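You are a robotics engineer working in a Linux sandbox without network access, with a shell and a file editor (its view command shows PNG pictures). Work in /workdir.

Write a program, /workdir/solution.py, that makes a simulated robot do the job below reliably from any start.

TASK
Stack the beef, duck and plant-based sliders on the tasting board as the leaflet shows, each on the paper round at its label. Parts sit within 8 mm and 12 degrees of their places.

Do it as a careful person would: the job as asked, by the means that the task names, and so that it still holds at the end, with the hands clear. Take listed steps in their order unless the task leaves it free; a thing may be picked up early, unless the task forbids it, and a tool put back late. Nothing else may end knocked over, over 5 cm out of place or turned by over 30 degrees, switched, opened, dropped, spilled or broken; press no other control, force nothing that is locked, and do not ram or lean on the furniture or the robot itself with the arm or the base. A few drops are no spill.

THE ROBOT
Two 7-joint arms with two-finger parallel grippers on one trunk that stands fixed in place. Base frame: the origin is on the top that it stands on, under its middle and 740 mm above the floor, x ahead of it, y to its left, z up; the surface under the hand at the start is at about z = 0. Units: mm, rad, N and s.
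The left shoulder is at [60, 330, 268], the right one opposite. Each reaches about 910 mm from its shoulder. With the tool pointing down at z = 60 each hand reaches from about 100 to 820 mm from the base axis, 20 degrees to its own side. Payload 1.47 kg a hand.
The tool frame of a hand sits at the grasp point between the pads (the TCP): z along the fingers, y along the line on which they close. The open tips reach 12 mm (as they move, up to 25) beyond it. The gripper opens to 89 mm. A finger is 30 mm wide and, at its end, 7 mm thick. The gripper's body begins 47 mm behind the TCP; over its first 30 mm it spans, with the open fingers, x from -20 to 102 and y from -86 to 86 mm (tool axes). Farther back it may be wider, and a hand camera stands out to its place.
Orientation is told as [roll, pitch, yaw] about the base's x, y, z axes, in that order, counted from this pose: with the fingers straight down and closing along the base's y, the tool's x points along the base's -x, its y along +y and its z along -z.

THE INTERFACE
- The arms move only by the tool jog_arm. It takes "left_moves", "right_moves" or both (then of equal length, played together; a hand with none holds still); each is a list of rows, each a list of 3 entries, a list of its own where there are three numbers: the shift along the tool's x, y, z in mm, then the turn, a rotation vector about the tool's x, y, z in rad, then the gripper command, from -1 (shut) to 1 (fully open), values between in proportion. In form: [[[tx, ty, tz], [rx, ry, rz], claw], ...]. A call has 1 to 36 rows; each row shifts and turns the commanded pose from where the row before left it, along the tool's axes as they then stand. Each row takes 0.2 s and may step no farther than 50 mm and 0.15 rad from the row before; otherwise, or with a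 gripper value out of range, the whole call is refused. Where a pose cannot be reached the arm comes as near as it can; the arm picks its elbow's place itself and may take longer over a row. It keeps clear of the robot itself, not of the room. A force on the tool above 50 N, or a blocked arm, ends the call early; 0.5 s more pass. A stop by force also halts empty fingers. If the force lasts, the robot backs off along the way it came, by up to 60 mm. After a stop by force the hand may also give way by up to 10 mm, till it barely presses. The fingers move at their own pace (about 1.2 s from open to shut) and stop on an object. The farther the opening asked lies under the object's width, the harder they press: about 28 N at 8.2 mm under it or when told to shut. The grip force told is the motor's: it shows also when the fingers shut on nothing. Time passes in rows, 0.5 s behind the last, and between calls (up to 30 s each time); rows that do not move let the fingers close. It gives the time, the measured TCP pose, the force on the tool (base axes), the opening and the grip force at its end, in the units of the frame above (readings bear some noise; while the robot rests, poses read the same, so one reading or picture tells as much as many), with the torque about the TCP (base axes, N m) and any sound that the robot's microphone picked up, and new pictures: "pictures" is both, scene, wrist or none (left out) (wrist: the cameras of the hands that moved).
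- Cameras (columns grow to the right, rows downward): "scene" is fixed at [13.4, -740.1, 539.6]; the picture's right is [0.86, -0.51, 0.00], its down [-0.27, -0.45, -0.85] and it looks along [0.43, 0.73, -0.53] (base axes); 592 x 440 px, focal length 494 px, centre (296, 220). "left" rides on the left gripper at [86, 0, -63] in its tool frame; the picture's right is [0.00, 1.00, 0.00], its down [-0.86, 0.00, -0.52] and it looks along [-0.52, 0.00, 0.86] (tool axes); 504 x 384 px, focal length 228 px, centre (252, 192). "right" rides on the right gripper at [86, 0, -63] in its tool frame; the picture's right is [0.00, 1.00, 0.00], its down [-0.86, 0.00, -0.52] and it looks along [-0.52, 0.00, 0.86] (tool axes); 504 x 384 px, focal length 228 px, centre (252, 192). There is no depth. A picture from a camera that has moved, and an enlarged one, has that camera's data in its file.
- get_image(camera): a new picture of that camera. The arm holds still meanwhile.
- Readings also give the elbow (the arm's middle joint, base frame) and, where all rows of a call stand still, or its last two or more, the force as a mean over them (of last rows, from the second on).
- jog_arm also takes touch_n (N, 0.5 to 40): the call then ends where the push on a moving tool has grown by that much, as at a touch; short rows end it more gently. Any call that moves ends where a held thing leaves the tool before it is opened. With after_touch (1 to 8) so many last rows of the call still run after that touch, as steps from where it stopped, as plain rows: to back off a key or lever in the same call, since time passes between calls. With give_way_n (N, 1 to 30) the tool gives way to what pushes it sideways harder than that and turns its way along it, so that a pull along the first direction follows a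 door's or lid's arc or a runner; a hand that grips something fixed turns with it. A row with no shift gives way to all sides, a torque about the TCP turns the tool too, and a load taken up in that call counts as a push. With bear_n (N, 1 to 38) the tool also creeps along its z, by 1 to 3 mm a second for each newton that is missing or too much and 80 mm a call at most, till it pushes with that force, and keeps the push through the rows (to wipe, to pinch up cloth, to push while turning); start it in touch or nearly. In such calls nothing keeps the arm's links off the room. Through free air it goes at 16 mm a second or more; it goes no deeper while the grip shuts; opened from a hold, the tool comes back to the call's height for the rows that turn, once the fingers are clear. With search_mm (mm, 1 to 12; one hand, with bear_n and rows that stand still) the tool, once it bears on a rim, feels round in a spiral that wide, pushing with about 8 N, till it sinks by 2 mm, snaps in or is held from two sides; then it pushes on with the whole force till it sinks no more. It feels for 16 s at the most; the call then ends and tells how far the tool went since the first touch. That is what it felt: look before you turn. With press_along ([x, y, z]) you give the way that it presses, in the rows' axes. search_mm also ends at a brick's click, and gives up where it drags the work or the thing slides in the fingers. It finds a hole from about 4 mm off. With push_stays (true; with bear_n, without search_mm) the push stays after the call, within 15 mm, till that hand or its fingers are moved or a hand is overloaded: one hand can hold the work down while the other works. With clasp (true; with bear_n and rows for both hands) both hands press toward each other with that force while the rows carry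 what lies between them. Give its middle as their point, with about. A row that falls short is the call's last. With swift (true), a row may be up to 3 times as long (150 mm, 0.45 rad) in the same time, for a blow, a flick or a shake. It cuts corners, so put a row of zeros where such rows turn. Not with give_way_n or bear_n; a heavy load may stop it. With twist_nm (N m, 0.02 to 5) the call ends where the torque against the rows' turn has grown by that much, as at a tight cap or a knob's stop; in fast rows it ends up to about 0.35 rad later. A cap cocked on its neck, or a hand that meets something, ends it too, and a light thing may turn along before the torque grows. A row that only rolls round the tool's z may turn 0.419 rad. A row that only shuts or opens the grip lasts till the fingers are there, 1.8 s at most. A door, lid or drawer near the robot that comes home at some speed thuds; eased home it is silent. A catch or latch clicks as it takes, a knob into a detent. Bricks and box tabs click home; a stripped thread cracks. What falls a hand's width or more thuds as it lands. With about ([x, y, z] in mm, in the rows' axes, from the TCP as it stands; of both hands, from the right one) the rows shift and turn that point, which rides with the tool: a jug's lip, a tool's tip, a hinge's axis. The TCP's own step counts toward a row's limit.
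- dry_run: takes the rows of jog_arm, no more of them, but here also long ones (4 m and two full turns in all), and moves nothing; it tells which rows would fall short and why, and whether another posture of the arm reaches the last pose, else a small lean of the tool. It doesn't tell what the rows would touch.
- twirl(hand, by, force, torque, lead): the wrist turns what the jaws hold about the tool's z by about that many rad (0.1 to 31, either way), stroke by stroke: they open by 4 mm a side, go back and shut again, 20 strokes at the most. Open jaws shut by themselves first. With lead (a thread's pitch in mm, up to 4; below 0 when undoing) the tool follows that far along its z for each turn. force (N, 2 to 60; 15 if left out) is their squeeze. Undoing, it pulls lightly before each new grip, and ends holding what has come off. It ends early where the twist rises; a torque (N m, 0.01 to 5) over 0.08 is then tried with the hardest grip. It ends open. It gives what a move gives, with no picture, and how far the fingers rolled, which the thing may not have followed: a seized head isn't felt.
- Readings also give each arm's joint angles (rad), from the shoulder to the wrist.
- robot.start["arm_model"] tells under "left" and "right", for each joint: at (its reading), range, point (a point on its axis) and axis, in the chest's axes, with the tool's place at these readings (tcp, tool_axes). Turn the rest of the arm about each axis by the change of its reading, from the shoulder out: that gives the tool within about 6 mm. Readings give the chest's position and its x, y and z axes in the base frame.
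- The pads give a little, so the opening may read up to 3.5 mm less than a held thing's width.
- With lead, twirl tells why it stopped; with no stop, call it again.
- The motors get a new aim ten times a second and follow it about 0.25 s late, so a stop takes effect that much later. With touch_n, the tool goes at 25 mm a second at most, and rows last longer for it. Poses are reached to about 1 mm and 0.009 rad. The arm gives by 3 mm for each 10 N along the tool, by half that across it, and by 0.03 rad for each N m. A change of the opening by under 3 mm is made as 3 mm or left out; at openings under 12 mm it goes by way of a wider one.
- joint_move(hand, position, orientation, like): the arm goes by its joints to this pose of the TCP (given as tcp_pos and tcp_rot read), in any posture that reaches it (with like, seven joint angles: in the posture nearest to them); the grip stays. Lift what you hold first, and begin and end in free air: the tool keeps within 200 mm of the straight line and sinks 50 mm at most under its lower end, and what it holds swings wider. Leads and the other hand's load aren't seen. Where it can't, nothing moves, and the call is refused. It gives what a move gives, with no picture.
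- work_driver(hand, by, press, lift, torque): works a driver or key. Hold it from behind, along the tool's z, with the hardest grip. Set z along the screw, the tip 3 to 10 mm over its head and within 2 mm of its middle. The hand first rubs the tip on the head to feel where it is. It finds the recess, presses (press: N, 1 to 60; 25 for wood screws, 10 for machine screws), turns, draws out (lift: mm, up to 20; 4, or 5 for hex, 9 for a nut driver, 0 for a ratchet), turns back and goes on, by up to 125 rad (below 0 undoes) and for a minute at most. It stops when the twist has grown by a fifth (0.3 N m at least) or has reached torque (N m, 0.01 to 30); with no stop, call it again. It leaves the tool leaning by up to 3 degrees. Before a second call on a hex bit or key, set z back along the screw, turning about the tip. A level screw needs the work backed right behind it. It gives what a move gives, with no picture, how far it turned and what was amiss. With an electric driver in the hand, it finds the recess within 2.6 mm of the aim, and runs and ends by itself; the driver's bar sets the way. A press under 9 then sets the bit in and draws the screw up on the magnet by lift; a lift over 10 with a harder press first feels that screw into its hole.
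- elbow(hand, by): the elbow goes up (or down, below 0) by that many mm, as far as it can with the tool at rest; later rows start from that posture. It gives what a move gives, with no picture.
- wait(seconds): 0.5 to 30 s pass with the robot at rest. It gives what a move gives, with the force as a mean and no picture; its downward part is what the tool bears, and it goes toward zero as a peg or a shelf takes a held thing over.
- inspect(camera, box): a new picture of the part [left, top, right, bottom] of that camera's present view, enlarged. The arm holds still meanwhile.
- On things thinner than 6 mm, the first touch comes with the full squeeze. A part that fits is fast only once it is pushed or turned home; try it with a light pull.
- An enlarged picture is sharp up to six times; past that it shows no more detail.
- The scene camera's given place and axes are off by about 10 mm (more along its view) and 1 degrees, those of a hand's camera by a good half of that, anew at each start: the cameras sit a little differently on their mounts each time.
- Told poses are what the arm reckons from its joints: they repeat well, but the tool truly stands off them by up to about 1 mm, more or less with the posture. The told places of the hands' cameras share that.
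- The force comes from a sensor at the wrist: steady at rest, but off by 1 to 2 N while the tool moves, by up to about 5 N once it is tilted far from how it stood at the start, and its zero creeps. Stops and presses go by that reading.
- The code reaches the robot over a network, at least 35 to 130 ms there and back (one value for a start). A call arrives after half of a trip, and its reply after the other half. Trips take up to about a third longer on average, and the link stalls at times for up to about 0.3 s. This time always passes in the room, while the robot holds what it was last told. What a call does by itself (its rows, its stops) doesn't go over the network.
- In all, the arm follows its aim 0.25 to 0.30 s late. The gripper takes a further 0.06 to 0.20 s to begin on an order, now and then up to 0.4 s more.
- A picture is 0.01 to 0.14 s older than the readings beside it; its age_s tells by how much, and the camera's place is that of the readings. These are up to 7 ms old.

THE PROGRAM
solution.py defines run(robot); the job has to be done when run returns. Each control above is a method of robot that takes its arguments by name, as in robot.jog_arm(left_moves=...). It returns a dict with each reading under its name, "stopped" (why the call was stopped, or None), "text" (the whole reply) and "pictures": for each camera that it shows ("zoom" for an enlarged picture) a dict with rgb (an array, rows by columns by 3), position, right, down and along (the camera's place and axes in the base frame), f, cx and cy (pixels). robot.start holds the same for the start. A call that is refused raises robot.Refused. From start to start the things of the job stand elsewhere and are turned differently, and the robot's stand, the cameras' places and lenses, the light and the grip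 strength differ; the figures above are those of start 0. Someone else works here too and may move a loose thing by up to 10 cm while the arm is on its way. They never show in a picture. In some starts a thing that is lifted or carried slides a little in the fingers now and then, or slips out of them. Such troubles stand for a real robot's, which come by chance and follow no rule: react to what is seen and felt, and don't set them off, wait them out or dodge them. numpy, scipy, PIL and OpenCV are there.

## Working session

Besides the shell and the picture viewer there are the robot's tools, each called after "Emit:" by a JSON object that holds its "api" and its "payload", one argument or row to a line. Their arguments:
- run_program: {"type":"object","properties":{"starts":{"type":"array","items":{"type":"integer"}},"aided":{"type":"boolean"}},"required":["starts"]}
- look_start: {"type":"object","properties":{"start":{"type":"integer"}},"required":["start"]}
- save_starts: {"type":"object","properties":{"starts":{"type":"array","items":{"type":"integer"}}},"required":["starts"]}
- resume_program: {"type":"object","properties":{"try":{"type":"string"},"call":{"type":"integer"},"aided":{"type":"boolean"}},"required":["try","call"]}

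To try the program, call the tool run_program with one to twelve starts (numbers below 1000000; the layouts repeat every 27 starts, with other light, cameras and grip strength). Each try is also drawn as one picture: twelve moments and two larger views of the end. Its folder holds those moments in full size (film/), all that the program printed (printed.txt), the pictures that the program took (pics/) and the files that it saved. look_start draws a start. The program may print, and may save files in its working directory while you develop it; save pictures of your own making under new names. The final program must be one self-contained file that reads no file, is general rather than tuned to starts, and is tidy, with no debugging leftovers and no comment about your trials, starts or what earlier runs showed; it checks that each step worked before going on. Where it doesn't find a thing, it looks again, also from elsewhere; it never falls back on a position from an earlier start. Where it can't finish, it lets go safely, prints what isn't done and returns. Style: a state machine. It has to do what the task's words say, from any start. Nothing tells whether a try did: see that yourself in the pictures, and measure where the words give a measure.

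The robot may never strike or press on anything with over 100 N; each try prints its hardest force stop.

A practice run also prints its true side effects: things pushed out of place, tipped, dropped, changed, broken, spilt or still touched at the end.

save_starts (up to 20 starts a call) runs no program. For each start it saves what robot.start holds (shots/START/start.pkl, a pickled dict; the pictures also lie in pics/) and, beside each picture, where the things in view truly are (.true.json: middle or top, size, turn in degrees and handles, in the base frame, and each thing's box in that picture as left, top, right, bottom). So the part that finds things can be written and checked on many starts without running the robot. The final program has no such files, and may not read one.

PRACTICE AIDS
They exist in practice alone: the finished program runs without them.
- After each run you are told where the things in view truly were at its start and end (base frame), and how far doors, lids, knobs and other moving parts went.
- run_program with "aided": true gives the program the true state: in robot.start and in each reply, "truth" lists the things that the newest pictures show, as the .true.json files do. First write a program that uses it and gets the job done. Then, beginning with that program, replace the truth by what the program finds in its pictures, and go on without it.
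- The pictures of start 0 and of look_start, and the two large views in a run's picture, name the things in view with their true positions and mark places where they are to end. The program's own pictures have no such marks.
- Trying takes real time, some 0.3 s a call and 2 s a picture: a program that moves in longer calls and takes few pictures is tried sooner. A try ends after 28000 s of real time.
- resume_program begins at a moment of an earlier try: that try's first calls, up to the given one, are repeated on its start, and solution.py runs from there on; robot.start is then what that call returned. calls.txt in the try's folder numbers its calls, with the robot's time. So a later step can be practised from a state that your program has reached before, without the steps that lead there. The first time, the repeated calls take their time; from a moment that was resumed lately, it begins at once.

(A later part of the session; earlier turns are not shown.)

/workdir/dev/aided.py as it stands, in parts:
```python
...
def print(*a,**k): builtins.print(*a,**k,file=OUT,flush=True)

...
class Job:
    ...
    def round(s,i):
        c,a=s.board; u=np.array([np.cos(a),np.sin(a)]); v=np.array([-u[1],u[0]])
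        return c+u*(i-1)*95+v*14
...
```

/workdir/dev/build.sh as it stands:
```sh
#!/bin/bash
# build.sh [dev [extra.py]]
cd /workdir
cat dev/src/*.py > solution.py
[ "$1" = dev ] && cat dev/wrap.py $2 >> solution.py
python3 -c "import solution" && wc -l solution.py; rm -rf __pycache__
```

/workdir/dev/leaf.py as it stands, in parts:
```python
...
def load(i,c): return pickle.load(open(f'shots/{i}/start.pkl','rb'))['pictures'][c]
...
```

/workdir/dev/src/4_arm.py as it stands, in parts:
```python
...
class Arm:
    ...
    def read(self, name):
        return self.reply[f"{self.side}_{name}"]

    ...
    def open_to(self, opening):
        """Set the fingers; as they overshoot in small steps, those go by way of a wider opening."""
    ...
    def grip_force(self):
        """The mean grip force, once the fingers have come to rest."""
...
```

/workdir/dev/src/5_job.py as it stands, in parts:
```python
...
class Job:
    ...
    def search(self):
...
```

```bash
cd /workdir; cat > dev/t12.py <<'EOF'
import pickle,numpy as np
for s in (159,146):
    cal,tr=pickle.load(open(f'runs/032_start{s}/e1.pkl','rb'))
    for step in (4.5,6,9,17):
        t=np.array([x[1] for x in tr if x[0]==step])
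        dt=t[:,1,0]-t[:,0,0]
        print(s,step,'dt',np.percentile(dt,[0,25,50,75,90,100]).round(2),'w',np.percentile(t[:,1,1],[0,10,50,90,100]).round(1),np.percentile(t[:,3,1],[0,10,50,90,100]).round(1),'w0',np.percentile(t[:,0,1],[0,50,100]).round(1))
EOF
python3 dev/t12.py; grep ODD runs/023_start2/out.txt | grep -v "^38" | cut -c1-150; awk '{if (p) printf "%s:%.1f ", substr($4,1,1), $2-p; p=$2}' runs/023_start2/calls.txt | cut -c1-1500
```

```text
159 4.5 dt [1.  1.  1.  1.  1.1 1.4] w [34.8 34.8 34.8 34.8 34.8] [34.8 34.8 34.8 34.8 34.8] w0 [39.6 40.  40. ]
159 6 dt [1.  1.  1.  1.1 1.2 1.4] w [34.8 34.8 34.8 34.8 34.8] [34.8 34.8 34.8 34.8 34.8] w0 [40.8 40.8 40.8]
159 9 dt [1.  1.  1.2 1.2 1.2 1.5] w [34.8 34.8 34.8 34.8 34.8] [34.8 34.8 34.8 34.8 34.8] w0 [43.6 43.9 43.9]
159 17 dt [1.2  1.2  1.2  1.2  1.26 1.7 ] w [34.8 34.8 34.8 34.8 34.8] [34.8 34.8 34.8 34.8 34.8] w0 [51.6 52.  52. ]
146 4.5 dt [1.  1.  1.1 1.1 1.2 1.4] w [34.8 34.8 34.8 34.8 34.8] [34.8 34.8 34.8 34.8 34.8] w0 [39.6 40.  40. ]
146 6 dt [1.  1.  1.1 1.2 1.3 1.5] w [34.8 34.8 34.8 34.8 34.8] [34.8 34.8 34.8 34.8 34.8] w0 [40.7 40.7 40.7]
146 9 dt [1.  1.  1.1 1.2 1.3 1.4] w [34.8 34.8 34.8 34.8 34.8] [34.8 34.8 34.8 34.8 34.8] w0 [43.6 44.  44. ]
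146 17 dt [1.2 1.2 1.2 1.3 1.3 1.6] w [34.8 34.8 34.8 34.8 34.8] [34.8 34.8 34.8 34.8 34.8] w0 [51.7 51.9 51.9]
33.2 ODD [(34.8, 3.0), (32.6, 17.0), (34.4, 2.7), (34.0, 1.8), (34.0, 1.9)]
33.2 ODD [(34.0, 1.3), (32.6, 12.9), (33.7, 1.9), (33.7, 1.3), (33.7, 1.6)]
35 ODD [(37.7, 0.1), (35.1, 1.7), (35.1, 0.9), (35.1, 0.8), (35.1, 1.2)]
35 ODD [(32.6, 16.4), (35.1, 1.1), (35.1, 0.5), (35.1, 0.9), (35.1, 0.8)]
35 ODD [(43.3, 0.6), (35.5, 1.0), (35.9, 0.9), (35.9, 1.3), (35.9, 1.3)]
35hold ODD [(37.7, 0.8), (35.1, 1.2), (35.1, 1.4), (35.1, 1.2), (35.1, 0.6)]
35 ODD [(32.9, 14.6), (35.5, 1.1), (35.5, 0.9), (35.5, 0.6), (35.5, 1.5)]
33.2 ODD [(34.0, 1.4), (42.2, 1.1), (34.0, 1.5), (34.0, 1.5), (34.0, 1.5)]
w:1.1 j:3.8 g:0.0 j:2.1 g:0.0 j:2.0 g:0.1 j:2.0 g:0.0 j:2.9 w:1.0 j:2.8 g:0.1 j:2.0 g:0.0 j:2.0 g:0.1 j:2.1 g:0.1 w:1.4 j:3.6 g:0.0 j:3.2 g:0.1 j:3.0 g:0.1 j:3.2 g:0.0 j:4.0 j:0.8 w:1.1 j:4.7 g:0.0 j:3.2 g:0.1 j:3.0 g:0.0 j:3.3 g:0.0 w:8.8 j:1.0 j:1.8 d:0.6 j:1.4 j:7.6 g:0.0 j:1.3 g:0.0 j:3.1 j:1.0 j:1.2 w:1.0 w:1.2 w:1.0 j:1.3 g:0.0 j:4.0 g:0.1 j:1.1 j:1.6 g:0.0 j:1.2 j:1.4 g:0.1 w:1.1 j:1.6 j:1.4 d:0.6 j:1.2 j:1.3 j:2.8 g:0.0 j:1.3 g:0.0 j:3.1 j:1.0 j:1.4 w:1.1 w:1.0 w:1.1 j:1.2 g:0.0 j:5.1 g:0.0 j:1.1 j:1.9 g:0.1 j:1.2 j:1.4 g:0.1 w:1.1 j:1.6 j:1.4 d:0.6 j:1.0 j:1.3 j:3.0 g:0.1 j:1.2 g:0.1 j:3.0 j:1.0 j:1.2 w:1.1 w:1.0 w:1.1 j:1.0 g:0.0 j:6.5 j:0.8 g:0.1 j:1.0 j:1.9 g:0.0 j:1.2 j:1.4 g:0.1 j:5.2 w:1.1 d:0.6 j:1.1 j:3.3 g:0.0 j:1.3 g:0.1 j:2.5 j:1.0 j:1.4 w:1.1 w:1.0 w:1.1 j:1.2 g:0.0 j:3.5 g:0.0 j:1.1 j:1.4 g:0.1 j:1.2 j:1.4 g:0.1 w:1.1 j:1.4 j:1.7 d:0.6 j:1.0 j:2.6 g:0.1 j:1.3 g:0.0 j:3.0 j:1.1 j:1.3 w:1.0 w:1.1 w:1.0 j:1.2 g:0.1 j:5.1 g:0.1 j:1.1 j:1.6 g:0.1 j:1.2 j:1.4 g:0.1 w:1.1 d:0.6 j:1.4 j:2.0 g:0.0 j:2.4 g:0.0 j:2.6 j:0.8 j:1.2 w:1.0 w:1.1 w:1.0 j:1.5 g:0.1 j:3.5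 g:0.0 j:1.2 j:1.6 g:0.0 j:1.1 j:1.4 g:0.1 w:1.1 j:1.4 j:1.7 d:0.6 j:1.0 j:1.0 j:2.5 g:0.1 j:1.2 g:0.1 j:2.9 j:1.0 j:1.2 w:1.1 w:1.0 w:1.1 j:1.2 g:0.0 j:4.7 g:0.1 j:1.1 j:1.6 g:0.0 j:1.0 j:1.7 g:0.0 w:1.1 d:0.6 j:1.4 j:1.2 j:2.8 g:0.0 j:1.3 g:0.1 j:2.5 j:1.0 j:0.8 j:1.4 w:1.0 w:1.1 w:1.0 j:1.0 g:0.1 j:5.9 g:0.0 j:1.1 j:1.9 g:0.0 j:1.3 j:1.4 g:0.0 w:1.1 d:0.7 j:1.2 j:2.8 g:0.1 j:1.3 g:0.0 j:2.8 j:0.8 j:1.2 
```

```bash
cd /workdir; cat > dev/t13.py <<'EOF'
import glob,re,collections
import numpy as np
D=collections.defaultdict(list)
for f in sorted(glob.glob('/workdir/runs/0[12][0-9]_*/out.txt')):
    if '/019' in f or '/024' in f: continue
    L=open(f).read().split('\n')
    for i,l in enumerate(L):
        if l.startswith('== grasp'):
            seq=[];G=None
            for m in L[i+1:i+40]:
                if m.startswith('=='): break
                if 'GRIP' in m: G=m.split(); break
                g=re.search(r'#\d+ (\w+) (\w+) .* w ([\d.]+) ff ([\d.-]+)',m)
                if g: seq.append((float(g[3]),float(g[4])))
            if not G or not seq: continue
            k=next((j for j,s in enumerate(seq) if s[0]<seq[0][0]-3),None)
            if k is None: continue
            s=np.array(seq[k:]); odd=np.ptp(s[:,0])>1.6 or s[:,1].max()>7
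            D[(G[2],float(G[3]))].append((odd,float(G[4]),float(G[5])))
for k in sorted(D):
    v=np.array(D[k]); ok=v[v[:,0]==0]
    if len(v)>=4 and len(ok): print(k,len(v),'odd',int(v[:,0].sum()),'w',np.percentile(ok[:,1],[0,50,100]).round(1),'F',np.percentile(ok[:,2],[0,10,50,90,100]).round(1))
EOF
python3 dev/t13.py
cat > dev/e2.py <<'EOF'
import numpy as np, pickle
def run(robot):
    Z=[0,0,0]
    def row(w,t=Z): return [t,Z,2*w/89-1]
    def rd(r): return (r['clock'],r['right_grip_width'],r['right_finger_force'])
    trials=[]
    for asked in (38,37.5,37,36.5,36,35.5,35):
        for i in range(60):
            start=(52,asked+5)[i%2]
            log=[rd(robot.jog_arm(right_moves=[row(start)]))]
            log.append(rd(robot.jog_arm(right_moves=[row(asked)])))
            for _ in range(2): log.append(rd(robot.wait(seconds=0.5)))
            t=np.array(log[1:]); odd=np.ptp(t[:,1])>1.2 or t[:,2].max()>5.5
            if odd:
                for _ in range(3): log.append(rd(robot.wait(seconds=0.5)))
            trials.append((asked,i%2,odd,log))
    pickle.dump(trials,open('e2.pkl','wb'))
    robot.jog_arm(right_moves=[row(52)])
EOF
cp dev/e2.py solution.py
```

```text
('bun_crown', 3.3) 46 odd 4 w [53.1 54.  54.5] F [0.3 1.4 3.4 4.5 5.1]
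('bun_crown', 3.6) 36 odd 3 w [52.7 54.  54.5] F [1.  2.4 3.4 4.6 5.2]
('bun_heel', 6.3) 46 odd 9 w [50.2 50.8 51.3] F [1.8 2.1 2.7 3.2 3.8]
('bun_heel', 7.3) 40 odd 8 w [47.9 50.  50.9] F [1.7 2.2 2.8 3.7 5.5]
('cheddar_beef_patty', 1.5) 32 odd 2 w [53.9 55.7 56.1] F [0.3 2.1 3.  3.7 4. ]
('cheddar_beef_patty', 1.7) 25 odd 1 w [55.1 55.6 56.1] F [1.4 2.5 3.  3.7 4.1]
('duck_patty', 3.0) 17 odd 2 w [51.6 52.1 52.9] F [2.5 2.8 3.1 3.4 4. ]
('duck_patty', 3.4) 15 odd 1 w [51.7 52.1 52.5] F [2.4 2.6 3.2 3.9 4.3]
('onion_slice', 2.6) 15 odd 3 w [44.  44.4 44.9] F [1.7 1.8 2.3 2.6 2.7]
('onion_slice', 3.0) 13 odd 3 w [44.  44.3 44.5] F [2.3 2.5 2.9 3.3 3.3]
('pickle_slice', 5.0) 32 odd 9 w [35.  35.6 36.1] F [1.  1.2 1.7 2.2 2.3]
('pickle_slice', 6.8) 24 odd 1 w [31.6 34.4 35. ] F [0.1 2.5 3.  4.5 5.4]
('plant-based_patty', 3.6) 17 odd 4 w [52.  52.7 53.2] F [2.2 2.3 2.7 3.5 4.5]
('plant-based_patty', 3.8) 13 odd 1 w [52.  52.6 53.2] F [2.  2.5 3.  4.4 4.6]
('tomato_slice', 5.8) 33 odd 5 w [43.1 44.8 45.3] F [1.2 1.4 1.8 2.1 3.6]
('tomato_slice', 7.3) 28 odd 0 w [41.7 43.7 44.5] F [0.1 2.  2.4 3.  3.9]
```

Emit:
{"api": "resume_program", "payload": {
  "try": "030_start159",
  "call": 326
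}}

```text
start 159: the program ran to its end; ended at 2444 s after 1810 calls; force stops 1, the hardest at 50 N; side effects: none; picture: runs/033_start159/film.png
truly, at the start (base frame, mm): tasting board middle [259.0, -9.0, 8.0], turned -90.0 degrees; slider bun heel middle [235.0, 438.0, 12.0], turned -75.0 degrees; cheddar beef patty middle [187.0, -274.0, 10.0], turned -77.0 degrees; cheddar beef patty middle [307.0, -421.0, 10.0], turned -77.0 degrees; pickle slice middle [225.0, -440.0, 9.0], turned -77.0 degrees; sesame slider crown middle [317.0, 459.0, 18.0], turned -75.0 degrees; slider bun heel middle [256.0, 355.0, 12.0], turned -75.0 degrees; white cheese duck patty middle [372.0, -319.0, 11.0], turned -77.0 degrees; tomato slice middle [270.0, -255.0, 9.0], turned -77.0 degrees; red onion slice middle [289.0, -338.0, 9.0], turned -77.0 degrees; sesame slider crown middle [338.0, 377.0, 18.0], turned -75.0 degrees; slider bun heel middle [278.0, 273.0, 12.0], turned -75.0 degrees; tomato slice middle [390.0, -402.0, 9.0], turned -77.0 degrees; plain plant-based patty middle [206.0, -357.0, 11.0], turned -77.0 degrees; pickle slice middle [353.0, -236.0, 9.0], turned -77.0 degrees; sesame slider crown middle [360.0, 295.0, 18.0], turned -75.0 degrees
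truly, at the end (base frame, mm): tasting board middle [259.0, -9.0, 8.0], turned -90.0 degrees; slider bun heel middle [273.0, 85.0, 24.0], turned -87.0 degrees; cheddar beef patty middle [275.0, 85.0, 37.0], turned -1.0 degrees; cheddar beef patty middle [275.0, 86.0, 48.0], turned 0.0 degrees; pickle slice middle [205.0, -439.0, 8.0], turned -70.0 degrees; sesame slider crown middle [317.0, 459.0, 18.0], turned -75.0 degrees; slider bun heel middle [273.0, -10.0, 24.0], turned -105.0 degrees; white cheese duck patty middle [274.0, -10.0, 38.0], turned -90.0 degrees; tomato slice middle [273.0, -104.0, 37.0], turned -89.0 degrees; red onion slice middle [274.0, -8.0, 59.0], turned -47.0 degrees; sesame slider crown middle [338.0, 377.0, 18.0], turned -75.0 degrees; slider bun heel middle [272.0, -104.0, 24.0], turned -99.0 degrees; tomato slice middle [274.0, -11.0, 50.0], turned -42.0 degrees; plain plant-based patty middle [274.0, -105.0, 49.0], turned -46.0 degrees; pickle slice middle [274.0, 85.0, 58.0], turned -53.0 degrees; sesame slider crown middle [360.0, 295.0, 18.0], turned -75.0 degrees
```

```bash
cd /workdir; cat > dev/t14.py <<'EOF'
import pickle,numpy as np,sys
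tr=pickle.load(open(sys.argv[1],'rb'))
for key in dict.fromkeys((t[0],t[1]) for t in tr):
    T=[t for t in tr if (t[0],t[1])==key]
    a=np.array([t[3][:4] for t in T])
    print(key,'odd',sum(t[2] for t in T),'/',len(T),'dt max %.1f'%(a[:,1,0]-a[:,0,0]).max(),'w',np.percentile(a[:,3,1],[0,50,100]).round(1),'F',np.percentile(a[:,2:,2].mean(1),[0,50,100]).round(1),'first F',a[:3,2:,2].mean(1).round(1),'peak',a[:,1:,2].max())
for i,t in enumerate(tr):
    if t[2]: print(i,t[0],t[1],[(round(b[0]-a[0],1),b[1],b[2]) for a,b in zip(t[3],t[3][1:])])
EOF
python3 dev/t14.py runs/033_start159/e2.pkl | cut -c1-170 | head -50
```

```text
(38, 0) odd 0 / 30 dt max 1.3 w [37.9 38.4 38.9] F [0.5 0.8 1.1] first F [0.8 1.  1.1] peak 1.6
(38, 1) odd 0 / 30 dt max 1.4 w [37.9 38.4 38.9] F [0.2 1.  1.4] first F [1.4 1.  1.2] peak 1.6
(37.5, 0) odd 6 / 30 dt max 2.0 w [37.2 37.8 38.4] F [0.2 0.8 1.2] first F [0.7 1.  0.7] peak 14.3
(37.5, 1) odd 6 / 30 dt max 1.8 w [36.  37.6 37.9] F [0.2 0.8 1.2] first F [0.8 1.1 0.8] peak 14.3
(37, 0) odd 8 / 30 dt max 2.0 w [36.8 37.2 37.9] F [0.2 0.8 1.4] first F [0.8 0.9 1.1] peak 14.5
(37, 1) odd 6 / 30 dt max 1.9 w [36.8 37.2 37.9] F [0.5 0.8 1.2] first F [0.6 0.6 0.8] peak 14.2
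(36.5, 0) odd 5 / 30 dt max 2.0 w [35.2 36.8 37.2] F [0.3 0.9 1.2] first F [1.1 0.9 0.9] peak 9.7
(36.5, 1) odd 9 / 30 dt max 1.9 w [35.2 36.8 37.2] F [0.4 0.8 6. ] first F [1.2 0.7 6. ] peak 13.8
(36, 0) odd 2 / 30 dt max 2.0 w [34.4 36.  36.8] F [0.  0.3 1.3] first F [0.8 1.1 1.2] peak 12.8
(36, 1) odd 1 / 30 dt max 1.9 w [35.5 36.  36.4] F [0.  0.2 1. ] first F [1.  0.6 0.8] peak 12.1
(35.5, 0) odd 0 / 30 dt max 1.4 w [35.2 35.5 36. ] F [0.  0.2 0.6] first F [0.  0.2 0. ] peak 0.7
(35.5, 1) odd 0 / 30 dt max 1.3 w [34.8 35.5 36. ] F [0.  0.2 0.9] first F [0.4 0.1 0.1] peak 1.1
(35, 0) odd 0 / 30 dt max 1.6 w [34.4 34.8 35.5] F [0.  0.  0.3] first F [0.  0.1 0. ] peak 0.5
(35, 1) odd 0 / 30 dt max 1.4 w [34.4 34.8 35.2] F [0.  0.  0.4] first F [0. 0. 0.] peak 0.7
60 37.5 0 [(1.8, 38.9, 1.2), (1.1, 37.6, 0.7), (1.1, 37.6, 0.7), (1.1, 37.6, 1.1), (1.0, 37.6, 0.7), (1.1, 37.6, 0.7)]
61 37.5 1 [(1.0, 36.0, 9.9), (1.1, 37.9, 0.5), (1.0, 37.9, 1.1), (1.1, 37.9, 0.8), (1.1, 37.9, 0.8), (1.1, 37.9, 1.0)]
62 37.5 0 [(2.0, 40.0, 1.3), (1.1, 37.6, 1.1), (1.0, 37.6, 0.9), (1.1, 37.6, 0.7), (1.1, 37.6, 1.4), (1.1, 37.6, 0.9)]
63 37.5 1 [(1.0, 35.2, 14.3), (1.0, 37.6, 1.0), (1.1, 37.6, 1.2), (1.1, 37.6, 1.3), (1.1, 37.6, 0.9), (1.0, 37.6, 1.0)]
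64 37.5 0 [(1.2, 35.5, 12.7), (1.1, 37.9, 0.7), (1.1, 37.9, 0.7), (1.1, 37.9, 0.7), (1.0, 37.9, 0.9), (1.1, 37.9, 0.0)]
65 37.5 1 [(1.0, 36.0, 10.2), (1.1, 37.9, 1.0), (1.1, 37.9, 0.7), (1.0, 37.9, 0.5), (1.1, 37.9, 0.7), (1.1, 37.9, 0.6)]
70 37.5 0 [(1.2, 35.2, 14.3), (1.1, 37.9, 0.6), (1.0, 37.9, 0.5), (1.1, 37.9, 0.6), (1.1, 37.9, 0.4), (1.0, 37.9, 1.2)]
73 37.5 1 [(1.0, 35.2, 13.6), (1.0, 37.9, 0.8), (1.1, 37.9, 0.5), (1.1, 37.9, 0.9), (1.1, 37.9, 1.1), (1.0, 37.9, 0.7)]
74 37.5 0 [(1.2, 35.5, 12.7), (1.1, 37.9, 1.3), (1.1, 37.6, 0.5), (1.1, 37.6, 0.5), (1.0, 37.6, 0.6), (1.1, 37.6, 1.0)]
81 37.5 1 [(1.0, 36.0, 9.7), (1.1, 37.9, 0.3), (1.0, 37.9, 0.5), (1.1, 37.9, 0.9), (1.1, 37.9, 0.2), (1.0, 37.9, 1.2)]
82 37.5 0 [(1.2, 35.2, 12.5), (1.0, 37.9, 0.7), (1.1, 37.9, 0.7), (1.1, 37.9, 0.8), (1.0, 37.9, 0.5), (1.1, 37.9, 0.8)]
117 37.5 1 [(1.0, 35.5, 12.7), (1.1, 37.9, 1.3), (1.1, 37.9, 0.6), (1.1, 37.9, 0.9), (1.0, 37.9, 0.7), (1.1, 37.9, 0.8)]
122 37 0 [(1.3, 35.2, 12.7), (1.0, 37.6, 0.9), (1.1, 37.6, 0.9), (1.1, 37.6, 1.1), (1.0, 37.6, 0.7), (1.1, 37.6, 1.0)]
129 37 1 [(1.0, 34.8, 14.2), (1.1, 37.9, 0.8), (1.0, 37.9, 0.9), (1.1, 37.9, 0.8), (1.1, 37.9, 0.8), (1.0, 37.9, 1.1)]
133 37 1 [(1.6, 39.6, 0.5), (1.0, 36.8, 1.2), (1.1, 36.8, 0.7), (1.1, 36.8, 0.7), (1.0, 36.8, 0.5), (1.1, 36.8, 0.9)]
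135 37 1 [(1.0, 36.0, 9.2), (1.1, 37.6, 0.9), (1.0, 37.6, 1.4), (1.1, 37.6, 0.5), (1.1, 37.6, 0.2), (1.1, 37.6, 0.9)]
140 37 0 [(1.3, 35.2, 12.6), (1.0, 37.6, 0.8), (1.1, 37.6, 1.1), (1.1, 37.6, 0.7), (1.0, 37.6, 0.6), (1.1, 37.6, 1.3)]
144 37 0 [(1.2, 34.4, 14.1), (1.1, 37.6, 1.5), (1.0, 37.6, 1.0), (1.1, 37.6, 0.8), (1.1, 37.6, 1.0), (1.0, 37.6, 0.8)]
148 37 0 [(1.2, 34.8, 12.9), (1.0, 37.9, 0.3), (1.1, 37.6, 1.1), (1.1, 37.6, 0.8), (1.1, 37.6, 0.4), (1.0, 37.6, 0.5)]
154 37 0 [(1.2, 34.4, 14.5), (1.1, 37.9, 0.5), (1.0, 37.6, 0.6), (1.1, 37.6, 1.2), (1.1, 37.6, 1.1), (1.1, 37.6, 0.7)]
160 37 0 [(1.2, 35.2, 12.2), (1.1, 37.2, 0.8), (1.1, 37.2, 0.8), (1.1, 37.2, 0.5), (1.0, 37.2, 1.1), (1.1, 37.2, 1.0)]
161 37 1 [(1.0, 35.2, 10.8), (1.1, 37.2, 1.1), (1.1, 37.2, 0.2), (1.0, 37.2, 0.3), (1.1, 37.2, 0.8), (1.1, 37.2, 1.1)]
162 37 0 [(1.2, 34.8, 14.5), (1.1, 37.6, 0.9), (1.0, 37.6, 0.6), (1.1, 37.6, 0.5), (1.1, 37.6, 0.9), (1.0, 37.6, 0.2)]
165 37 1 [(1.0, 34.8, 13.9), (1.0, 37.6, 0.9), (1.1, 37.6, 0.9), (1.1, 37.6, 0.9), (1.0, 37.6, 0.9), (1.1, 37.6, 0.6)]
174 37 0 [(1.2, 34.8, 13.7), (1.0, 37.2, 0.8), (1.1, 37.2, 1.2), (1.1, 37.2, 0.8), (1.0, 37.2, 0.7), (1.1, 37.2, 1.0)]
177 37 1 [(1.0, 34.4, 13.9), (1.1, 37.6, 0.5), (1.0, 37.6, 1.1), (1.1, 37.6, 0.9), (1.1, 37.6, 1.2), (1.0, 37.6, 0.4)]
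182 36.5 0 [(2.0, 40.4, 1.0), (1.1, 37.2, 0.6), (1.1, 37.2, 1.2), (1.0, 36.8, 0.9), (1.1, 37.2, 1.5), (1.1, 37.2, 0.7)]
185 36.5 1 [(1.7, 37.6, 0.0), (1.1, 34.8, 11.6), (1.1, 36.4, 0.5), (1.0, 36.4, 0.7), (1.1, 36.4, 0.8), (1.1, 36.4, 1.1)]
187 36.5 1 [(1.7, 46.0, 0.7), (1.1, 36.4, 0.6), (1.0, 36.4, 0.7), (1.1, 36.4, 1.3), (1.1, 36.4, 0.9), (1.0, 36.4, 0.9)]
190 36.5 0 [(1.9, 42.8, 0.1), (1.0, 37.2, 0.8), (1.1, 37.2, 1.3), (1.1, 37.2, 0.5), (1.1, 37.2, 0.9), (1.0, 37.2, 1.0)]
195 36.5 1 [(1.0, 34.8, 12.2), (1.1, 36.8, 0.9), (1.1, 36.8, 0.6), (1.1, 36.8, 0.7), (1.0, 36.8, 0.3), (1.1, 36.8, 1.2)]
204 36.5 0 [(1.9, 40.8, 1.7), (1.1, 36.4, 1.1), (1.1, 36.4, 0.7), (1.0, 36.4, 0.3), (1.1, 36.4, 1.1), (1.1, 36.4, 0.5)]
205 36.5 1 [(1.5, 38.9, 0.1), (1.1, 36.8, 0.6), (1.1, 36.8, 0.3), (1.0, 36.8, 0.9), (1.1, 36.8, 0.6), (1.1, 36.8, 0.9)]
208 36.5 0 [(1.0, 35.2, 9.7), (1.1, 37.2, 0.6), (1.1, 37.2, 0.9), (1.0, 37.2, 1.1), (1.1, 37.2, 0.9), (1.1, 37.2, 1.1)]
213 36.5 1 [(1.6, 38.4, 1.2), (1.1, 36.8, 1.1), (1.1, 36.8, 1.1), (1.1, 36.8, 0.9), (1.0, 36.8, 0.7), (1.1, 36.8, 1.0)]
217 36.5 1 [(1.8, 38.9, 0.8), (1.1, 36.8, 0.4), (1.1, 36.8, 0.9), (1.0, 36.8, 1.0), (1.1, 36.8, 1.0), (1.1, 36.8, 0.7)]
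```

```bash
cd /workdir/dev; cat > x_scan.py <<'EOF'
_SCAN = open('scan.txt', 'w')
def _scan(self, kind):
    arm = self.arm; r = self.robot.r; key = arm.side + '_'
    def go(w): return r.jog_arm(**{key + 'moves': [[[0, 0, 0], [0, 0, 0], 2 * w / 89 - 1]]})
    def rd(x): return (x[key + 'grip_width'], x[key + 'finger_force'])
    safe = None
    for under in np.arange(0.5 if kind in (BEEF, ONION, DUCK) else 1.0, kind.squeeze + 0.6, 0.5):
        if under > 4.6: break
        odds = 0
        for i in range(7):
            t = np.array([rd(go(kind.width - under)), rd(r.wait(seconds=0.5))])
            odd = np.ptp(t[:, 0]) > 1.2 or t[:, 1].max() > 6.5
            print(kind.name.replace(' ', '_'), under, int(odd), *t.ravel(), file=_SCAN, flush=True)
            if odd: odds += 1; r.wait(seconds=2)
            go(kind.width + 7)
        if odds: break
        safe = under
    arm.opening = kind.width + 7
    arm.open_to(kind.width - max(safe or 1, 1.0 if kind in (BEEF, ONION) else 2)); arm.grip_force()
    return True
Job.squeeze = _scan
EOF
./build.sh dev dev/x_scan.py
```

```text
1575 solution.py
```

Emit:
{"api": "run_program", "payload": {
  "starts": [159,146,147,132],
  "aided": true
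}}

```text
start 159: the program ran to its end; ended at 2256 s after 1904 calls; force stops 0; side effects: none; picture: runs/034_start159/film.png
truly, at the start (base frame, mm): tasting board middle [259.0, -9.0, 8.0], turned -90.0 degrees; slider bun heel middle [235.0, 438.0, 12.0], turned -75.0 degrees; cheddar beef patty middle [187.0, -274.0, 10.0], turned -77.0 degrees; cheddar beef patty middle [307.0, -421.0, 10.0], turned -77.0 degrees; pickle slice middle [225.0, -440.0, 9.0], turned -77.0 degrees; sesame slider crown middle [317.0, 459.0, 18.0], turned -75.0 degrees; slider bun heel middle [256.0, 355.0, 12.0], turned -75.0 degrees; white cheese duck patty middle [372.0, -319.0, 11.0], turned -77.0 degrees; tomato slice middle [270.0, -255.0, 9.0], turned -77.0 degrees; red onion slice middle [289.0, -338.0, 9.0], turned -77.0 degrees; sesame slider crown middle [338.0, 377.0, 18.0], turned -75.0 degrees; slider bun heel middle [278.0, 273.0, 12.0], turned -75.0 degrees; tomato slice middle [390.0, -402.0, 9.0], turned -77.0 degrees; plain plant-based patty middle [206.0, -357.0, 11.0], turned -77.0 degrees; pickle slice middle [353.0, -236.0, 9.0], turned -77.0 degrees; sesame slider crown middle [360.0, 295.0, 18.0], turned -75.0 degrees
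truly, at the end (base frame, mm): tasting board middle [259.0, -9.0, 8.0], turned -90.0 degrees; slider bun heel middle [270.0, 85.0, 24.0], turned -87.0 degrees; cheddar beef patty middle [274.0, 85.0, 37.0], turned 2.0 degrees; cheddar beef patty middle [273.0, 86.0, 48.0], turned 0.0 degrees; sesame slider crown middle [273.0, 85.0, 77.0], turned -149.0 degrees; slider bun heel middle [271.0, -9.0, 24.0], turned -106.0 degrees; white cheese duck patty middle [274.0, -10.0, 38.0], turned -91.0 degrees; tomato slice middle [271.0, -105.0, 37.0], turned -90.0 degrees; red onion slice middle [274.0, -9.0, 59.0], turned -47.0 degrees; sesame slider crown middle [272.0, -9.0, 78.0], turned -113.0 degrees; slider bun heel middle [272.0, -104.0, 24.0], turned -99.0 degrees; tomato slice middle [272.0, -10.0, 50.0], turned -43.0 degrees; plain plant-based patty middle [273.0, -105.0, 49.0], turned -45.0 degrees; pickle slice middle [273.0, 86.0, 58.0], turned -53.0 degrees; sesame slider crown middle [271.0, -103.0, 79.0], turned -99.0 degrees; shallow bun pan middle [297.0, 366.0, 6.0], turned -75.0 degrees
The beef slider is stacked.
The duck slider is stacked.
The plant slider is stacked.
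t=2256 calls=541 cpu=32 grasp(plant2 #298) search(plant2 #308)

start 146: the program ran to its end; ended at 2161 s after 1760 calls; force stops 0; side effects: none; picture: runs/034_start146/film.png
truly, at the start (base frame, mm): tasting board middle [265.0, 16.0, 8.0], turned -141.0 degrees; slider bun heel middle [298.0, 444.0, 12.0], turned -115.0 degrees; cheddar beef patty middle [246.0, -221.0, 10.0], turned -97.0 degrees; cheddar beef patty middle [309.0, -401.0, 10.0], turned -97.0 degrees; pickle slice middle [225.0, -390.0, 9.0], turned -97.0 degrees; sesame slider crown middle [375.0, 408.0, 18.0], turned -115.0 degrees; slider bun heel middle [263.0, 366.0, 12.0], turned -115.0 degrees; white cheese duck patty middle [404.0, -327.0, 11.0], turned -97.0 degrees; tomato slice middle [331.0, -232.0, 9.0], turned -97.0 degrees; red onion slice middle [320.0, -316.0, 9.0], turned -97.0 degrees; sesame slider crown middle [340.0, 331.0, 18.0], turned -115.0 degrees; slider bun heel middle [227.0, 289.0, 12.0], turned -115.0 degrees; tomato slice middle [393.0, -411.0, 9.0], turned -97.0 degrees; plain plant-based patty middle [235.0, -305.0, 11.0], turned -97.0 degrees; pickle slice middle [415.0, -243.0, 9.0], turned -97.0 degrees; sesame slider crown middle [304.0, 254.0, 18.0], turned -115.0 degrees
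truly, at the end (base frame, mm): tasting board middle [265.0, 16.0, 8.0], turned -141.0 degrees; slider bun heel middle [275.0, 5.0, 24.0], turned -164.0 degrees; cheddar beef patty middle [346.0, 65.0, 37.0], turned -142.0 degrees; cheddar beef patty middle [348.0, 64.0, 48.0], turned -52.0 degrees; pickle slice middle [198.0, -56.0, 60.0], turned -56.0 degrees; sesame slider crown middle [274.0, 5.0, 78.0], turned -169.0 degrees; slider bun heel middle [350.0, 64.0, 24.0], turned -138.0 degrees; white cheese duck patty middle [274.0, 6.0, 38.0], turned -51.0 degrees; tomato slice middle [200.0, -53.0, 37.0], turned -81.0 degrees; red onion slice middle [273.0, 5.0, 59.0], turned -73.0 degrees; sesame slider crown middle [348.0, 65.0, 77.0], turned -133.0 degrees; slider bun heel middle [200.0, -54.0, 24.0], turned -163.0 degrees; tomato slice middle [274.0, 5.0, 50.0], turned -63.0 degrees; plain plant-based patty middle [199.0, -54.0, 49.0], turned -74.0 degrees; pickle slice middle [347.0, 63.0, 58.0], turned -104.0 degrees; sesame slider crown middle [200.0, -54.0, 79.0], turned -114.0 degrees
The beef slider is stacked.
The duck slider is stacked.
The plant slider is stacked.
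t=2161 calls=466 cpu=23 approach(duck1 #165)

start 147: the program ran to its end; ended at 2585 s after 2214 calls; force stops 0; side effects: none; picture: runs/034_start147/film.png
truly, at the start (base frame, mm): tasting board middle [310.0, 219.0, 8.0], turned -178.0 degrees; slider bun heel middle [288.0, 613.0, 12.0], turned -98.0 degrees; cheddar beef patty middle [182.0, 42.0, 10.0], turned -100.0 degrees; cheddar beef patty middle [235.0, -140.0, 10.0], turned -100.0 degrees; sesame slider crown middle [373.0, 601.0, 18.0], turned -98.0 degrees; slider bun heel middle [277.0, 529.0, 12.0], turned -98.0 degrees; white cheese duck patty middle [334.0, -72.0, 11.0], turned -100.0 degrees; tomato slice middle [265.0, 27.0, 9.0], turned -100.0 degrees; red onion slice middle [250.0, -56.0, 9.0], turned -100.0 degrees; sesame slider crown middle [361.0, 517.0, 18.0], turned -98.0 degrees; slider bun heel middle [265.0, 445.0, 12.0], turned -98.0 degrees; tomato slice middle [319.0, -155.0, 9.0], turned -100.0 degrees; pickle slice middle [349.0, 12.0, 9.0], turned -100.0 degrees; sesame slider crown middle [349.0, 433.0, 18.0], turned -98.0 degrees; leaflet middle [597.0, 70.0, 133.0], turned -97.0 degrees; shallow bun pan middle [319.0, 523.0, 6.0], turned -98.0 degrees
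truly, at the end (base frame, mm): tasting board middle [310.0, 219.0, 8.0], turned -178.0 degrees; slider bun heel middle [217.0, 201.0, 24.0], turned -147.0 degrees; cheddar beef patty middle [404.0, 211.0, 37.0], turned -87.0 degrees; cheddar beef patty middle [405.0, 209.0, 48.0], turned -87.0 degrees; pickle slice middle [214.0, 201.0, 60.0], turned -87.0 degrees; sesame slider crown middle [216.0, 201.0, 79.0], turned -146.0 degrees; slider bun heel middle [309.0, 206.0, 24.0], turned -134.0 degrees; white cheese duck patty middle [311.0, 206.0, 38.0], turned -87.0 degrees; tomato slice middle [215.0, 200.0, 37.0], turned -83.0 degrees; red onion slice middle [310.0, 205.0, 59.0], turned -94.0 degrees; sesame slider crown middle [311.0, 206.0, 78.0], turned -127.0 degrees; slider bun heel middle [405.0, 210.0, 24.0], turned -135.0 degrees; tomato slice middle [310.0, 205.0, 50.0], turned -82.0 degrees; plain plant-based patty middle [215.0, 202.0, 49.0], turned -40.0 degrees; pickle slice middle [405.0, 210.0, 58.0], turned -99.0 degrees; sesame slider crown middle [406.0, 209.0, 77.0], turned -92.0 degrees
The beef slider is stacked.
The duck slider is stacked.
The plant slider is stacked.
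t=2585 calls=551 cpu=27 grasp(plant2 #278) search(plant2 #288) grasp(plant2 #307) search(plant2 #317) grasp(plant2 #336) search(plant2 #346)

start 132: the program ran to its end; ended at 2249 s after 1946 calls; force stops 0; side effects: none; picture: runs/034_start132/film.png
truly, at the start (base frame, mm): tasting board middle [259.0, -9.0, 8.0], turned -90.0 degrees; slider bun heel middle [235.0, 438.0, 12.0], turned -75.0 degrees; cheddar beef patty middle [187.0, -274.0, 10.0], turned -77.0 degrees; cheddar beef patty middle [307.0, -421.0, 10.0], turned -77.0 degrees; pickle slice middle [225.0, -440.0, 9.0], turned -77.0 degrees; sesame slider crown middle [317.0, 459.0, 18.0], turned -75.0 degrees; slider bun heel middle [256.0, 355.0, 12.0], turned -75.0 degrees; white cheese duck patty middle [372.0, -319.0, 11.0], turned -77.0 degrees; tomato slice middle [270.0, -255.0, 9.0], turned -77.0 degrees; red onion slice middle [289.0, -338.0, 9.0], turned -77.0 degrees; sesame slider crown middle [338.0, 377.0, 18.0], turned -75.0 degrees; slider bun heel middle [278.0, 273.0, 12.0], turned -75.0 degrees; tomato slice middle [390.0, -402.0, 9.0], turned -77.0 degrees; plain plant-based patty middle [206.0, -357.0, 11.0], turned -77.0 degrees; pickle slice middle [353.0, -236.0, 9.0], turned -77.0 degrees; sesame slider crown middle [360.0, 295.0, 18.0], turned -75.0 degrees
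truly, at the end (base frame, mm): tasting board middle [259.0, -9.0, 8.0], turned -90.0 degrees; slider bun heel middle [273.0, 87.0, 24.0], turned -87.0 degrees; cheddar beef patty middle [275.0, 85.0, 37.0], turned 1.0 degrees; cheddar beef patty middle [273.0, 84.0, 48.0], turned -2.0 degrees; sesame slider crown middle [275.0, 86.0, 77.0], turned -86.0 degrees; slider bun heel middle [273.0, -10.0, 24.0], turned -113.0 degrees; white cheese duck patty middle [272.0, -9.0, 38.0], turned -90.0 degrees; tomato slice middle [271.0, -104.0, 37.0], turned -88.0 degrees; red onion slice middle [272.0, -9.0, 59.0], turned -47.0 degrees; sesame slider crown middle [272.0, -10.0, 78.0], turned -113.0 degrees; slider bun heel middle [272.0, -104.0, 24.0], turned -155.0 degrees; tomato slice middle [272.0, -10.0, 50.0], turned -39.0 degrees; plain plant-based patty middle [272.0, -104.0, 49.0], turned -45.0 degrees; pickle slice middle [273.0, 84.0, 58.0], turned -53.0 degrees; sesame slider crown middle [272.0, -105.0, 79.0], turned -97.0 degrees; shallow bun pan middle [297.0, 366.0, 6.0], turned -75.0 degrees
The beef slider is stacked.
The duck slider is stacked.
The plant slider is stacked.
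t=2249 calls=514 cpu=30 grasp(plant2 #297) search(plant2 #307)
```

```bash
cd /workdir; cat > dev/t15.py <<'EOF'
import glob,collections,re,sys,numpy as np
D=collections.defaultdict(list)
for f in sorted(glob.glob(f'runs/{sys.argv[1]}_*/scan.txt')):
    for l in open(f):
        p=l.split(); D[(p[0],float(p[1]))].append([float(x) for x in p[2:]])
for k in sorted(D):
    v=np.array(D[k]); ok=v[v[:,0]==0]
    F=(ok[:,2]+ok[:,4])/2
    print(k[0][:14].ljust(14),k[1],'odd %d/%d'%(v[:,0].sum(),len(v)),'F',np.percentile(F,[10,50,90]).round(1),'w',np.median(ok[:,3]),'peak',v[:,[2,4]].max())
EOF
python3 dev/t15.py 034; for s in 132 146 147 159; do grep "GRIP" runs/034_start$s/out.txt | awk '{printf "%s%s:%s:%s ", ($2=="grasp"?"":"["$2"]"), substr($3,1,7),$4,$6}'; echo; done
```

```text
bun_crown      1.0 odd 0/84 F [0.  0.1 1. ] w 55.2 peak 2.0
bun_crown      1.5 odd 4/84 F [0.  0.7 1.6] w 54.8 peak 9.6
bun_crown      2.0 odd 8/63 F [0.  0.8 1.8] w 54.3 peak 12.8
bun_crown      2.5 odd 4/35 F [0.  0.8 1.6] w 53.9 peak 18.2
bun_crown      3.0 odd 3/21 F [0.7 0.9 2.1] w 53.5 peak 12.7
bun_crown      3.5 odd 1/14 F [1.  1.6 1.9] w 52.9 peak 18.2
bun_heel       1.0 odd 0/84 F [0.  0.1 0.5] w 55.2 peak 1.1
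bun_heel       1.5 odd 10/84 F [0.  0.2 0.8] w 54.5 peak 15.0
bun_heel       2.0 odd 1/63 F [0.  0.1 0.8] w 54.1 peak 16.5
bun_heel       2.5 odd 4/56 F [0.2 0.5 0.8] w 53.6 peak 12.4
bun_heel       3.0 odd 2/42 F [0.3 0.7 1.1] w 53.2 peak 14.6
bun_heel       3.5 odd 5/35 F [0.4 0.8 2. ] w 52.8 peak 15.6
cheddar_beef_p 0.5 odd 0/56 F [0.  0.1 0.9] w 55.95 peak 2.3
cheddar_beef_p 1.0 odd 0/56 F [0.1 2.4 2.9] w 55.95 peak 3.4
cheddar_beef_p 1.5 odd 3/56 F [0.1 3.  3.6] w 56.0 peak 23.4
cheddar_beef_p 2.0 odd 11/35 F [0.8 3.4 4.5] w 55.6 peak 12.6
duck_patty     0.5 odd 0/28 F [0.1 0.5 0.9] w 53.7 peak 1.4
duck_patty     1.0 odd 0/28 F [0.5 0.8 1.3] w 53.5 peak 1.8
duck_patty     1.5 odd 5/28 F [0.1 0.6 1.5] w 52.8 peak 12.6
duck_patty     2.0 odd 0/7 F [0.4 0.6 1.2] w 51.9 peak 1.6
duck_patty     2.5 odd 0/7 F [0.5 1.  1.3] w 51.9 peak 1.6
duck_patty     3.0 odd 1/7 F [0.5 1.3 2.6] w 51.3 peak 3.5
onion_slice    0.5 odd 0/28 F [0.  0.  0.1] w 45.3 peak 0.2
onion_slice    1.0 odd 0/28 F [0.  0.  0.4] w 45.1 peak 1.1
onion_slice    1.5 odd 0/28 F [0.1 0.8 1.4] w 44.9 peak 2.0
onion_slice    2.0 odd 5/28 F [1.4 1.9 2.4] w 44.4 peak 20.7
onion_slice    2.5 odd 0/7 F [2.4 2.6 2.8] w 44.0 peak 3.0
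onion_slice    3.0 odd 3/7 F [2.9 3.  3.2] w 44.0 peak 14.7
pickle_slice   1.0 odd 0/56 F [0.  0.1 0.3] w 39.1 peak 1.2
pickle_slice   1.5 odd 0/56 F [0.  0.1 0.8] w 38.8 peak 1.2
pickle_slice   2.0 odd 0/56 F [0.3 0.8 1.2] w 38.4 peak 1.9
pickle_slice   2.5 odd 10/56 F [0.4 0.8 1.3] w 37.6 peak 15.6
pickle_slice   3.0 odd 5/14 F [0.5 1.  1.4] w 37.2 peak 14.5
plant-based_pa 1.0 odd 0/63 F [0.  0.  0.6] w 54.2 peak 1.7
plant-based_pa 1.5 odd 1/63 F [0.  0.1 0.7] w 53.5 peak 16.9
plant-based_pa 2.0 odd 0/56 F [0.  0.1 1. ] w 53.150000000000006 peak 1.6
plant-based_pa 2.5 odd 1/56 F [0.  0.1 1.1] w 52.8 peak 2.1
plant-based_pa 3.0 odd 2/49 F [0.  0.1 1.2] w 52.0 peak 7.9
plant-based_pa 3.5 odd 1/35 F [0.  0.1 0.8] w 51.45 peak 7.5
plant-based_pa 4.0 odd 0/28 F [0.1 0.7 1.3] w 51.1 peak 1.8
tomato_slice   1.0 odd 0/56 F [0.  0.1 0.4] w 49.2 peak 1.7
tomato_slice   1.5 odd 0/56 F [0.  0.7 1.2] w 48.8 peak 1.7
tomato_slice   2.0 odd 7/56 F [0.5 0.9 1.4] w 48.3 peak 14.7
tomato_slice   2.5 odd 4/21 F [0.5 0.8 1. ] w 48.0 peak 13.1
tomato_slice   3.0 odd 2/7 F [1.  1.2 1.6] w 46.0 peak 16.2
bun_hee:2.0:0.3 bun_hee:2.0:0.4 [carry]bun_hee:2.0:0.3 bun_hee:2.0:0.3 [carry]bun_hee:2.0:0.4 bun_hee:3.0:0.7 bun_hee:3.0:0.7 [carry]bun_hee:3.0:0.3 cheddar:1.5:3.0 duck_pa:2.0:1.2 tomato_:2.0:0.4 tomato_:2.0:0.7 [carry]tomato_:2.0:0.3 cheddar:1.0:0.6 [carry]cheddar:1.0:0.9 tomato_:2.0:0.5 tomato_:2.0:0.8 [carry]tomato_:2.0:0.3 plant-b:2.5:0.1 plant-b:2.5:0.0 plant-b:4.0:1.0 plant-b:4.0:0.9 [carry]plant-b:4.0:0.9 pickle_:2.0:0.7 pickle_:2.0:0.5 onion_s:1.5:1.1 pickle_:2.0:0.7 [carry]pickle_:2.0:1.0 bun_cro:2.0:1.7 bun_cro:3.5:1.1 bun_cro:2.0:1.8 
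bun_hee:2.0:1.0 bun_hee:2.5:0.5 bun_hee:2.5:0.4 [carry]bun_hee:2.5:0.4 bun_hee:2.0:0.5 bun_hee:2.0:0.2 [carry]bun_hee:2.0:0.6 cheddar:1.5:3.4 duck_pa:2.5:0.4 duck_pa:2.5:0.2 [carry]duck_pa:2.5:0.7 tomato_:2.5:1.3 cheddar:1.0:0.7 [carry]cheddar:1.0:0.9 tomato_:2.0:1.5 plant-b:2.0:1.3 pickle_:2.0:0.7 pickle_:2.0:0.5 [carry]pickle_:2.0:0.3 onion_s:2.5:2.2 pickle_:2.5:1.1 bun_cro:2.0:1.4 bun_cro:2.5:1.0 bun_cro:2.5:1.2 bun_cro:2.0:1.1 bun_cro:2.0:0.8 
bun_hee:3.0:0.5 [carry]bun_hee:3.0:0.5 bun_hee:2.0:0.6 [carry]bun_hee:2.0:0.7 bun_hee:3.0:0.6 bun_hee:3.0:0.9 [carry]bun_hee:3.0:0.6 cheddar:1.5:2.9 duck_pa:2.0:0.7 duck_pa:2.0:0.5 [carry]duck_pa:2.0:0.6 tomato_:2.0:1.4 cheddar:1.5:3.0 tomato_:2.0:0.6 [carry]tomato_:2.0:0.5 plant-b:2.5:0.0 plant-b:2.5:0.0 plant-b:3.0:0.0 plant-b:3.0:0.1 plant-b:4.0:0.1 plant-b:4.0:0.0 plant-b:4.0:0.7 pickle_:2.5:1.1 onion_s:1.5:0.8 [carry]onion_s:1.5:1.1 pickle_:2.0:1.3 [carry]pickle_:2.0:1.2 bun_cro:2.0:2.3 bun_cro:2.0:0.6 bun_cro:2.0:0.9 bun_cro:2.0:2.0 
bun_hee:3.0:1.1 bun_hee:3.0:0.8 bun_hee:2.0:1.1 [carry]bun_hee:2.0:0.9 bun_hee:3.0:0.8 bun_hee:3.0:0.7 [carry]bun_hee:3.0:0.7 cheddar:2.0:0.5 cheddar:2.0:0.7 [carry]cheddar:2.0:0.5 [carry]cheddar:2.0:0.3 duck_pa:2.0:0.9 duck_pa:2.0:0.5 tomato_:2.0:0.3 tomato_:2.0:0.6 [carry]tomato_:2.0:0.7 cheddar:1.0:2.7 tomato_:2.0:0.7 plant-b:2.0:0.0 plant-b:2.0:0.1 plant-b:4.0:0.5 plant-b:4.0:0.5 [carry]plant-b:4.0:0.8 pickle_:2.0:0.4 onion_s:1.5:1.0 onion_s:1.5:0.7 [carry]onion_s:1.5:0.8 pickle_:2.0:0.8 pickle_:2.0:0.9 bun_cro:2.0:0.3 bun_cro:2.0:0.7 [carry]bun_cro:2.0:0.4 bun_cro:3.0:0.6 bun_cro:3.0:0.7 [carry]bun_cro:3.0:1.0 bun_cro:2.0:1.6 
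```

```bash
cd /workdir; cat > dev/t16.py <<'EOF'
import glob,collections,re,sys,numpy as np
for run in sys.argv[1:]:
    D=collections.defaultdict(list)
    for f in sorted(glob.glob(f'runs/{run}_*/out.txt')):
        st=None
        for l in open(f):
            if l.startswith('=='): st=l.split()[1]
            m=re.match(r'\s+fit (.*?) \[.*score ([\d.]+) moved \[(.*?)\](?: err \[(.*?)\] ttilt (\d+))?',l)
            if m and st=='carry':
                mv=[float(x) for x in m[3].split()]; er=[float(x) for x in m[4].split()] if m[4] else [0,0,0]
                D[m[1]].append((float(m[2]),mv[2]-er[2],float(m[5] or 0)))
    print(run)
    for k,v in sorted(D.items()):
        v=np.array(v); print('  ',k.ljust(20),len(v),'score min %.2f'%v[:,0].min(),'true sag',np.percentile(-v[:,1],[50,90,100]).round(1),'tilt',np.percentile(v[:,2],[50,90,100]))
EOF
python3 dev/t16.py 034 029; python3 - <<'EOF'
import pickle,numpy as np,glob,collections
for s in (159,146):
    cal,tr=pickle.load(open(f'/workdir/runs/032_start{s}/e1.pkl','rb'))
    f=np.array([[x[2] for x in t[1][1:]] for t in tr]); print('free air',np.percentile(f,[50,90,99,100]),np.percentile(f.mean(1),[50,90,99,100]).round(2))
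# force on the first two closings at each depth, by part
for f in sorted(glob.glob('/workdir/runs/034_*/scan.txt')):
    rows=[l.split() for l in open(f)]; out=[]; last=None
    for i in range(0,len(rows),7):
        r=rows[i:i+7]; k,u=r[0][0][:6],float(r[0][1])
        if k[:3] not in('pla','tom','duc') : continue
        if last is None or u<=last[1] or k!=last[0]: out.append('| '+k)
        out.append('%.1f%s'%(np.median([float(x[6]) for x in r]),'*'*any(x[2]=='1' for x in r))); last=(k,u)
    print(' '.join(out))
EOF
```

```text
034
   bun crown            12 score min 0.58 true sag [-0.3 -0.2  0.4] tilt [0. 1. 1.]
   bun heel             12 score min 0.76 true sag [-0.5  0.2  0.3] tilt [0.5 1.  1. ]
   cheddar beef patty   10 score min 0.76 true sag [-0.2  0.2  0.3] tilt [0. 1. 1.]
   duck patty           4 score min 0.70 true sag [-0.1  0.1  0.1] tilt [0.5 1.  1. ]
   onion slice          4 score min 0.78 true sag [-0.6 -0.1  0. ] tilt [0.  0.7 1. ]
   pickle slice         8 score min 0.74 true sag [-0.2  0.2  0.2] tilt [0. 1. 1.]
   plant-based patty    4 score min 0.75 true sag [-0.8 -0.1  0.1] tilt [0.5 1.  1. ]
   tomato slice         8 score min 0.74 true sag [-0.2  0.2  0.2] tilt [0. 1. 1.]
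029
   bun crown            18 score min 0.60 true sag [-0.2  0.5  0.5] tilt [0. 1. 1.]
   bun heel             18 score min 0.71 true sag [-0.4  0.1  0.6] tilt [0.  0.3 1. ]
   cheddar beef patty   12 score min 0.83 true sag [-0.2  0.7  0.7] tilt [0. 0. 0.]
   duck patty           6 score min 0.68 true sag [-0.2  0.5  0.8] tilt [1. 1. 1.]
   onion slice          6 score min 0.77 true sag [-0.1  0.8  1. ] tilt [0. 1. 1.]
   pickle slice         13 score min 0.62 true sag [-0.3  2.8  3.2] tilt [0. 1. 1.]
   plant-based patty    6 score min 0.75 true sag [-0.3  0.4  0.5] tilt [0.  0.5 1. ]
   tomato slice         12 score min 0.71 true sag [0.4 1.1 1.4] tilt [0. 1. 1.]
free air [0.1 0.1 0.2 0.2] [0.07 0.1  0.14 0.17]
free air [0.1 0.1 0.2 0.3] [0.07 0.1  0.13 0.13]
| duck_p 0.8 1.1 1.0* | tomato 0.0 0.6 0.8* | tomato 0.0 0.1 1.0 1.1* | plant- 0.0 0.1 0.9 1.2 0.1* | plant- 0.1 0.0 0.0 0.1 0.1 0.1 0.8
| duck_p 0.4 0.8 0.1 0.5 0.8 1.5* | tomato 0.1 0.9 1.0 1.0 1.0* | tomato 0.0 0.0 0.9 1.2* | plant- 1.0 1.1*
| duck_p 0.1 0.8 1.2* | tomato 0.1 1.1 0.9* | tomato 0.2 0.8 0.8* | plant- 0.0 0.1 0.1 0.8 0.8* | plant- 0.1 0.1 0.1 0.0 0.7 0.1* | plant- 0.1 0.1 0.1 0.1 0.0 0.0 0.1 | plant- 0.1 0.1 0.0 0.1 0.1 0.5 1.1
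| duck_p 0.7 1.0 0.5* | tomato 0.0 0.7 0.4* | tomato 0.1 1.1 1.0* | plant- 0.1 0.1 0.8 1.0* | plant- 0.0 0.1 0.1 0.0 0.1 0.1 1.3
```

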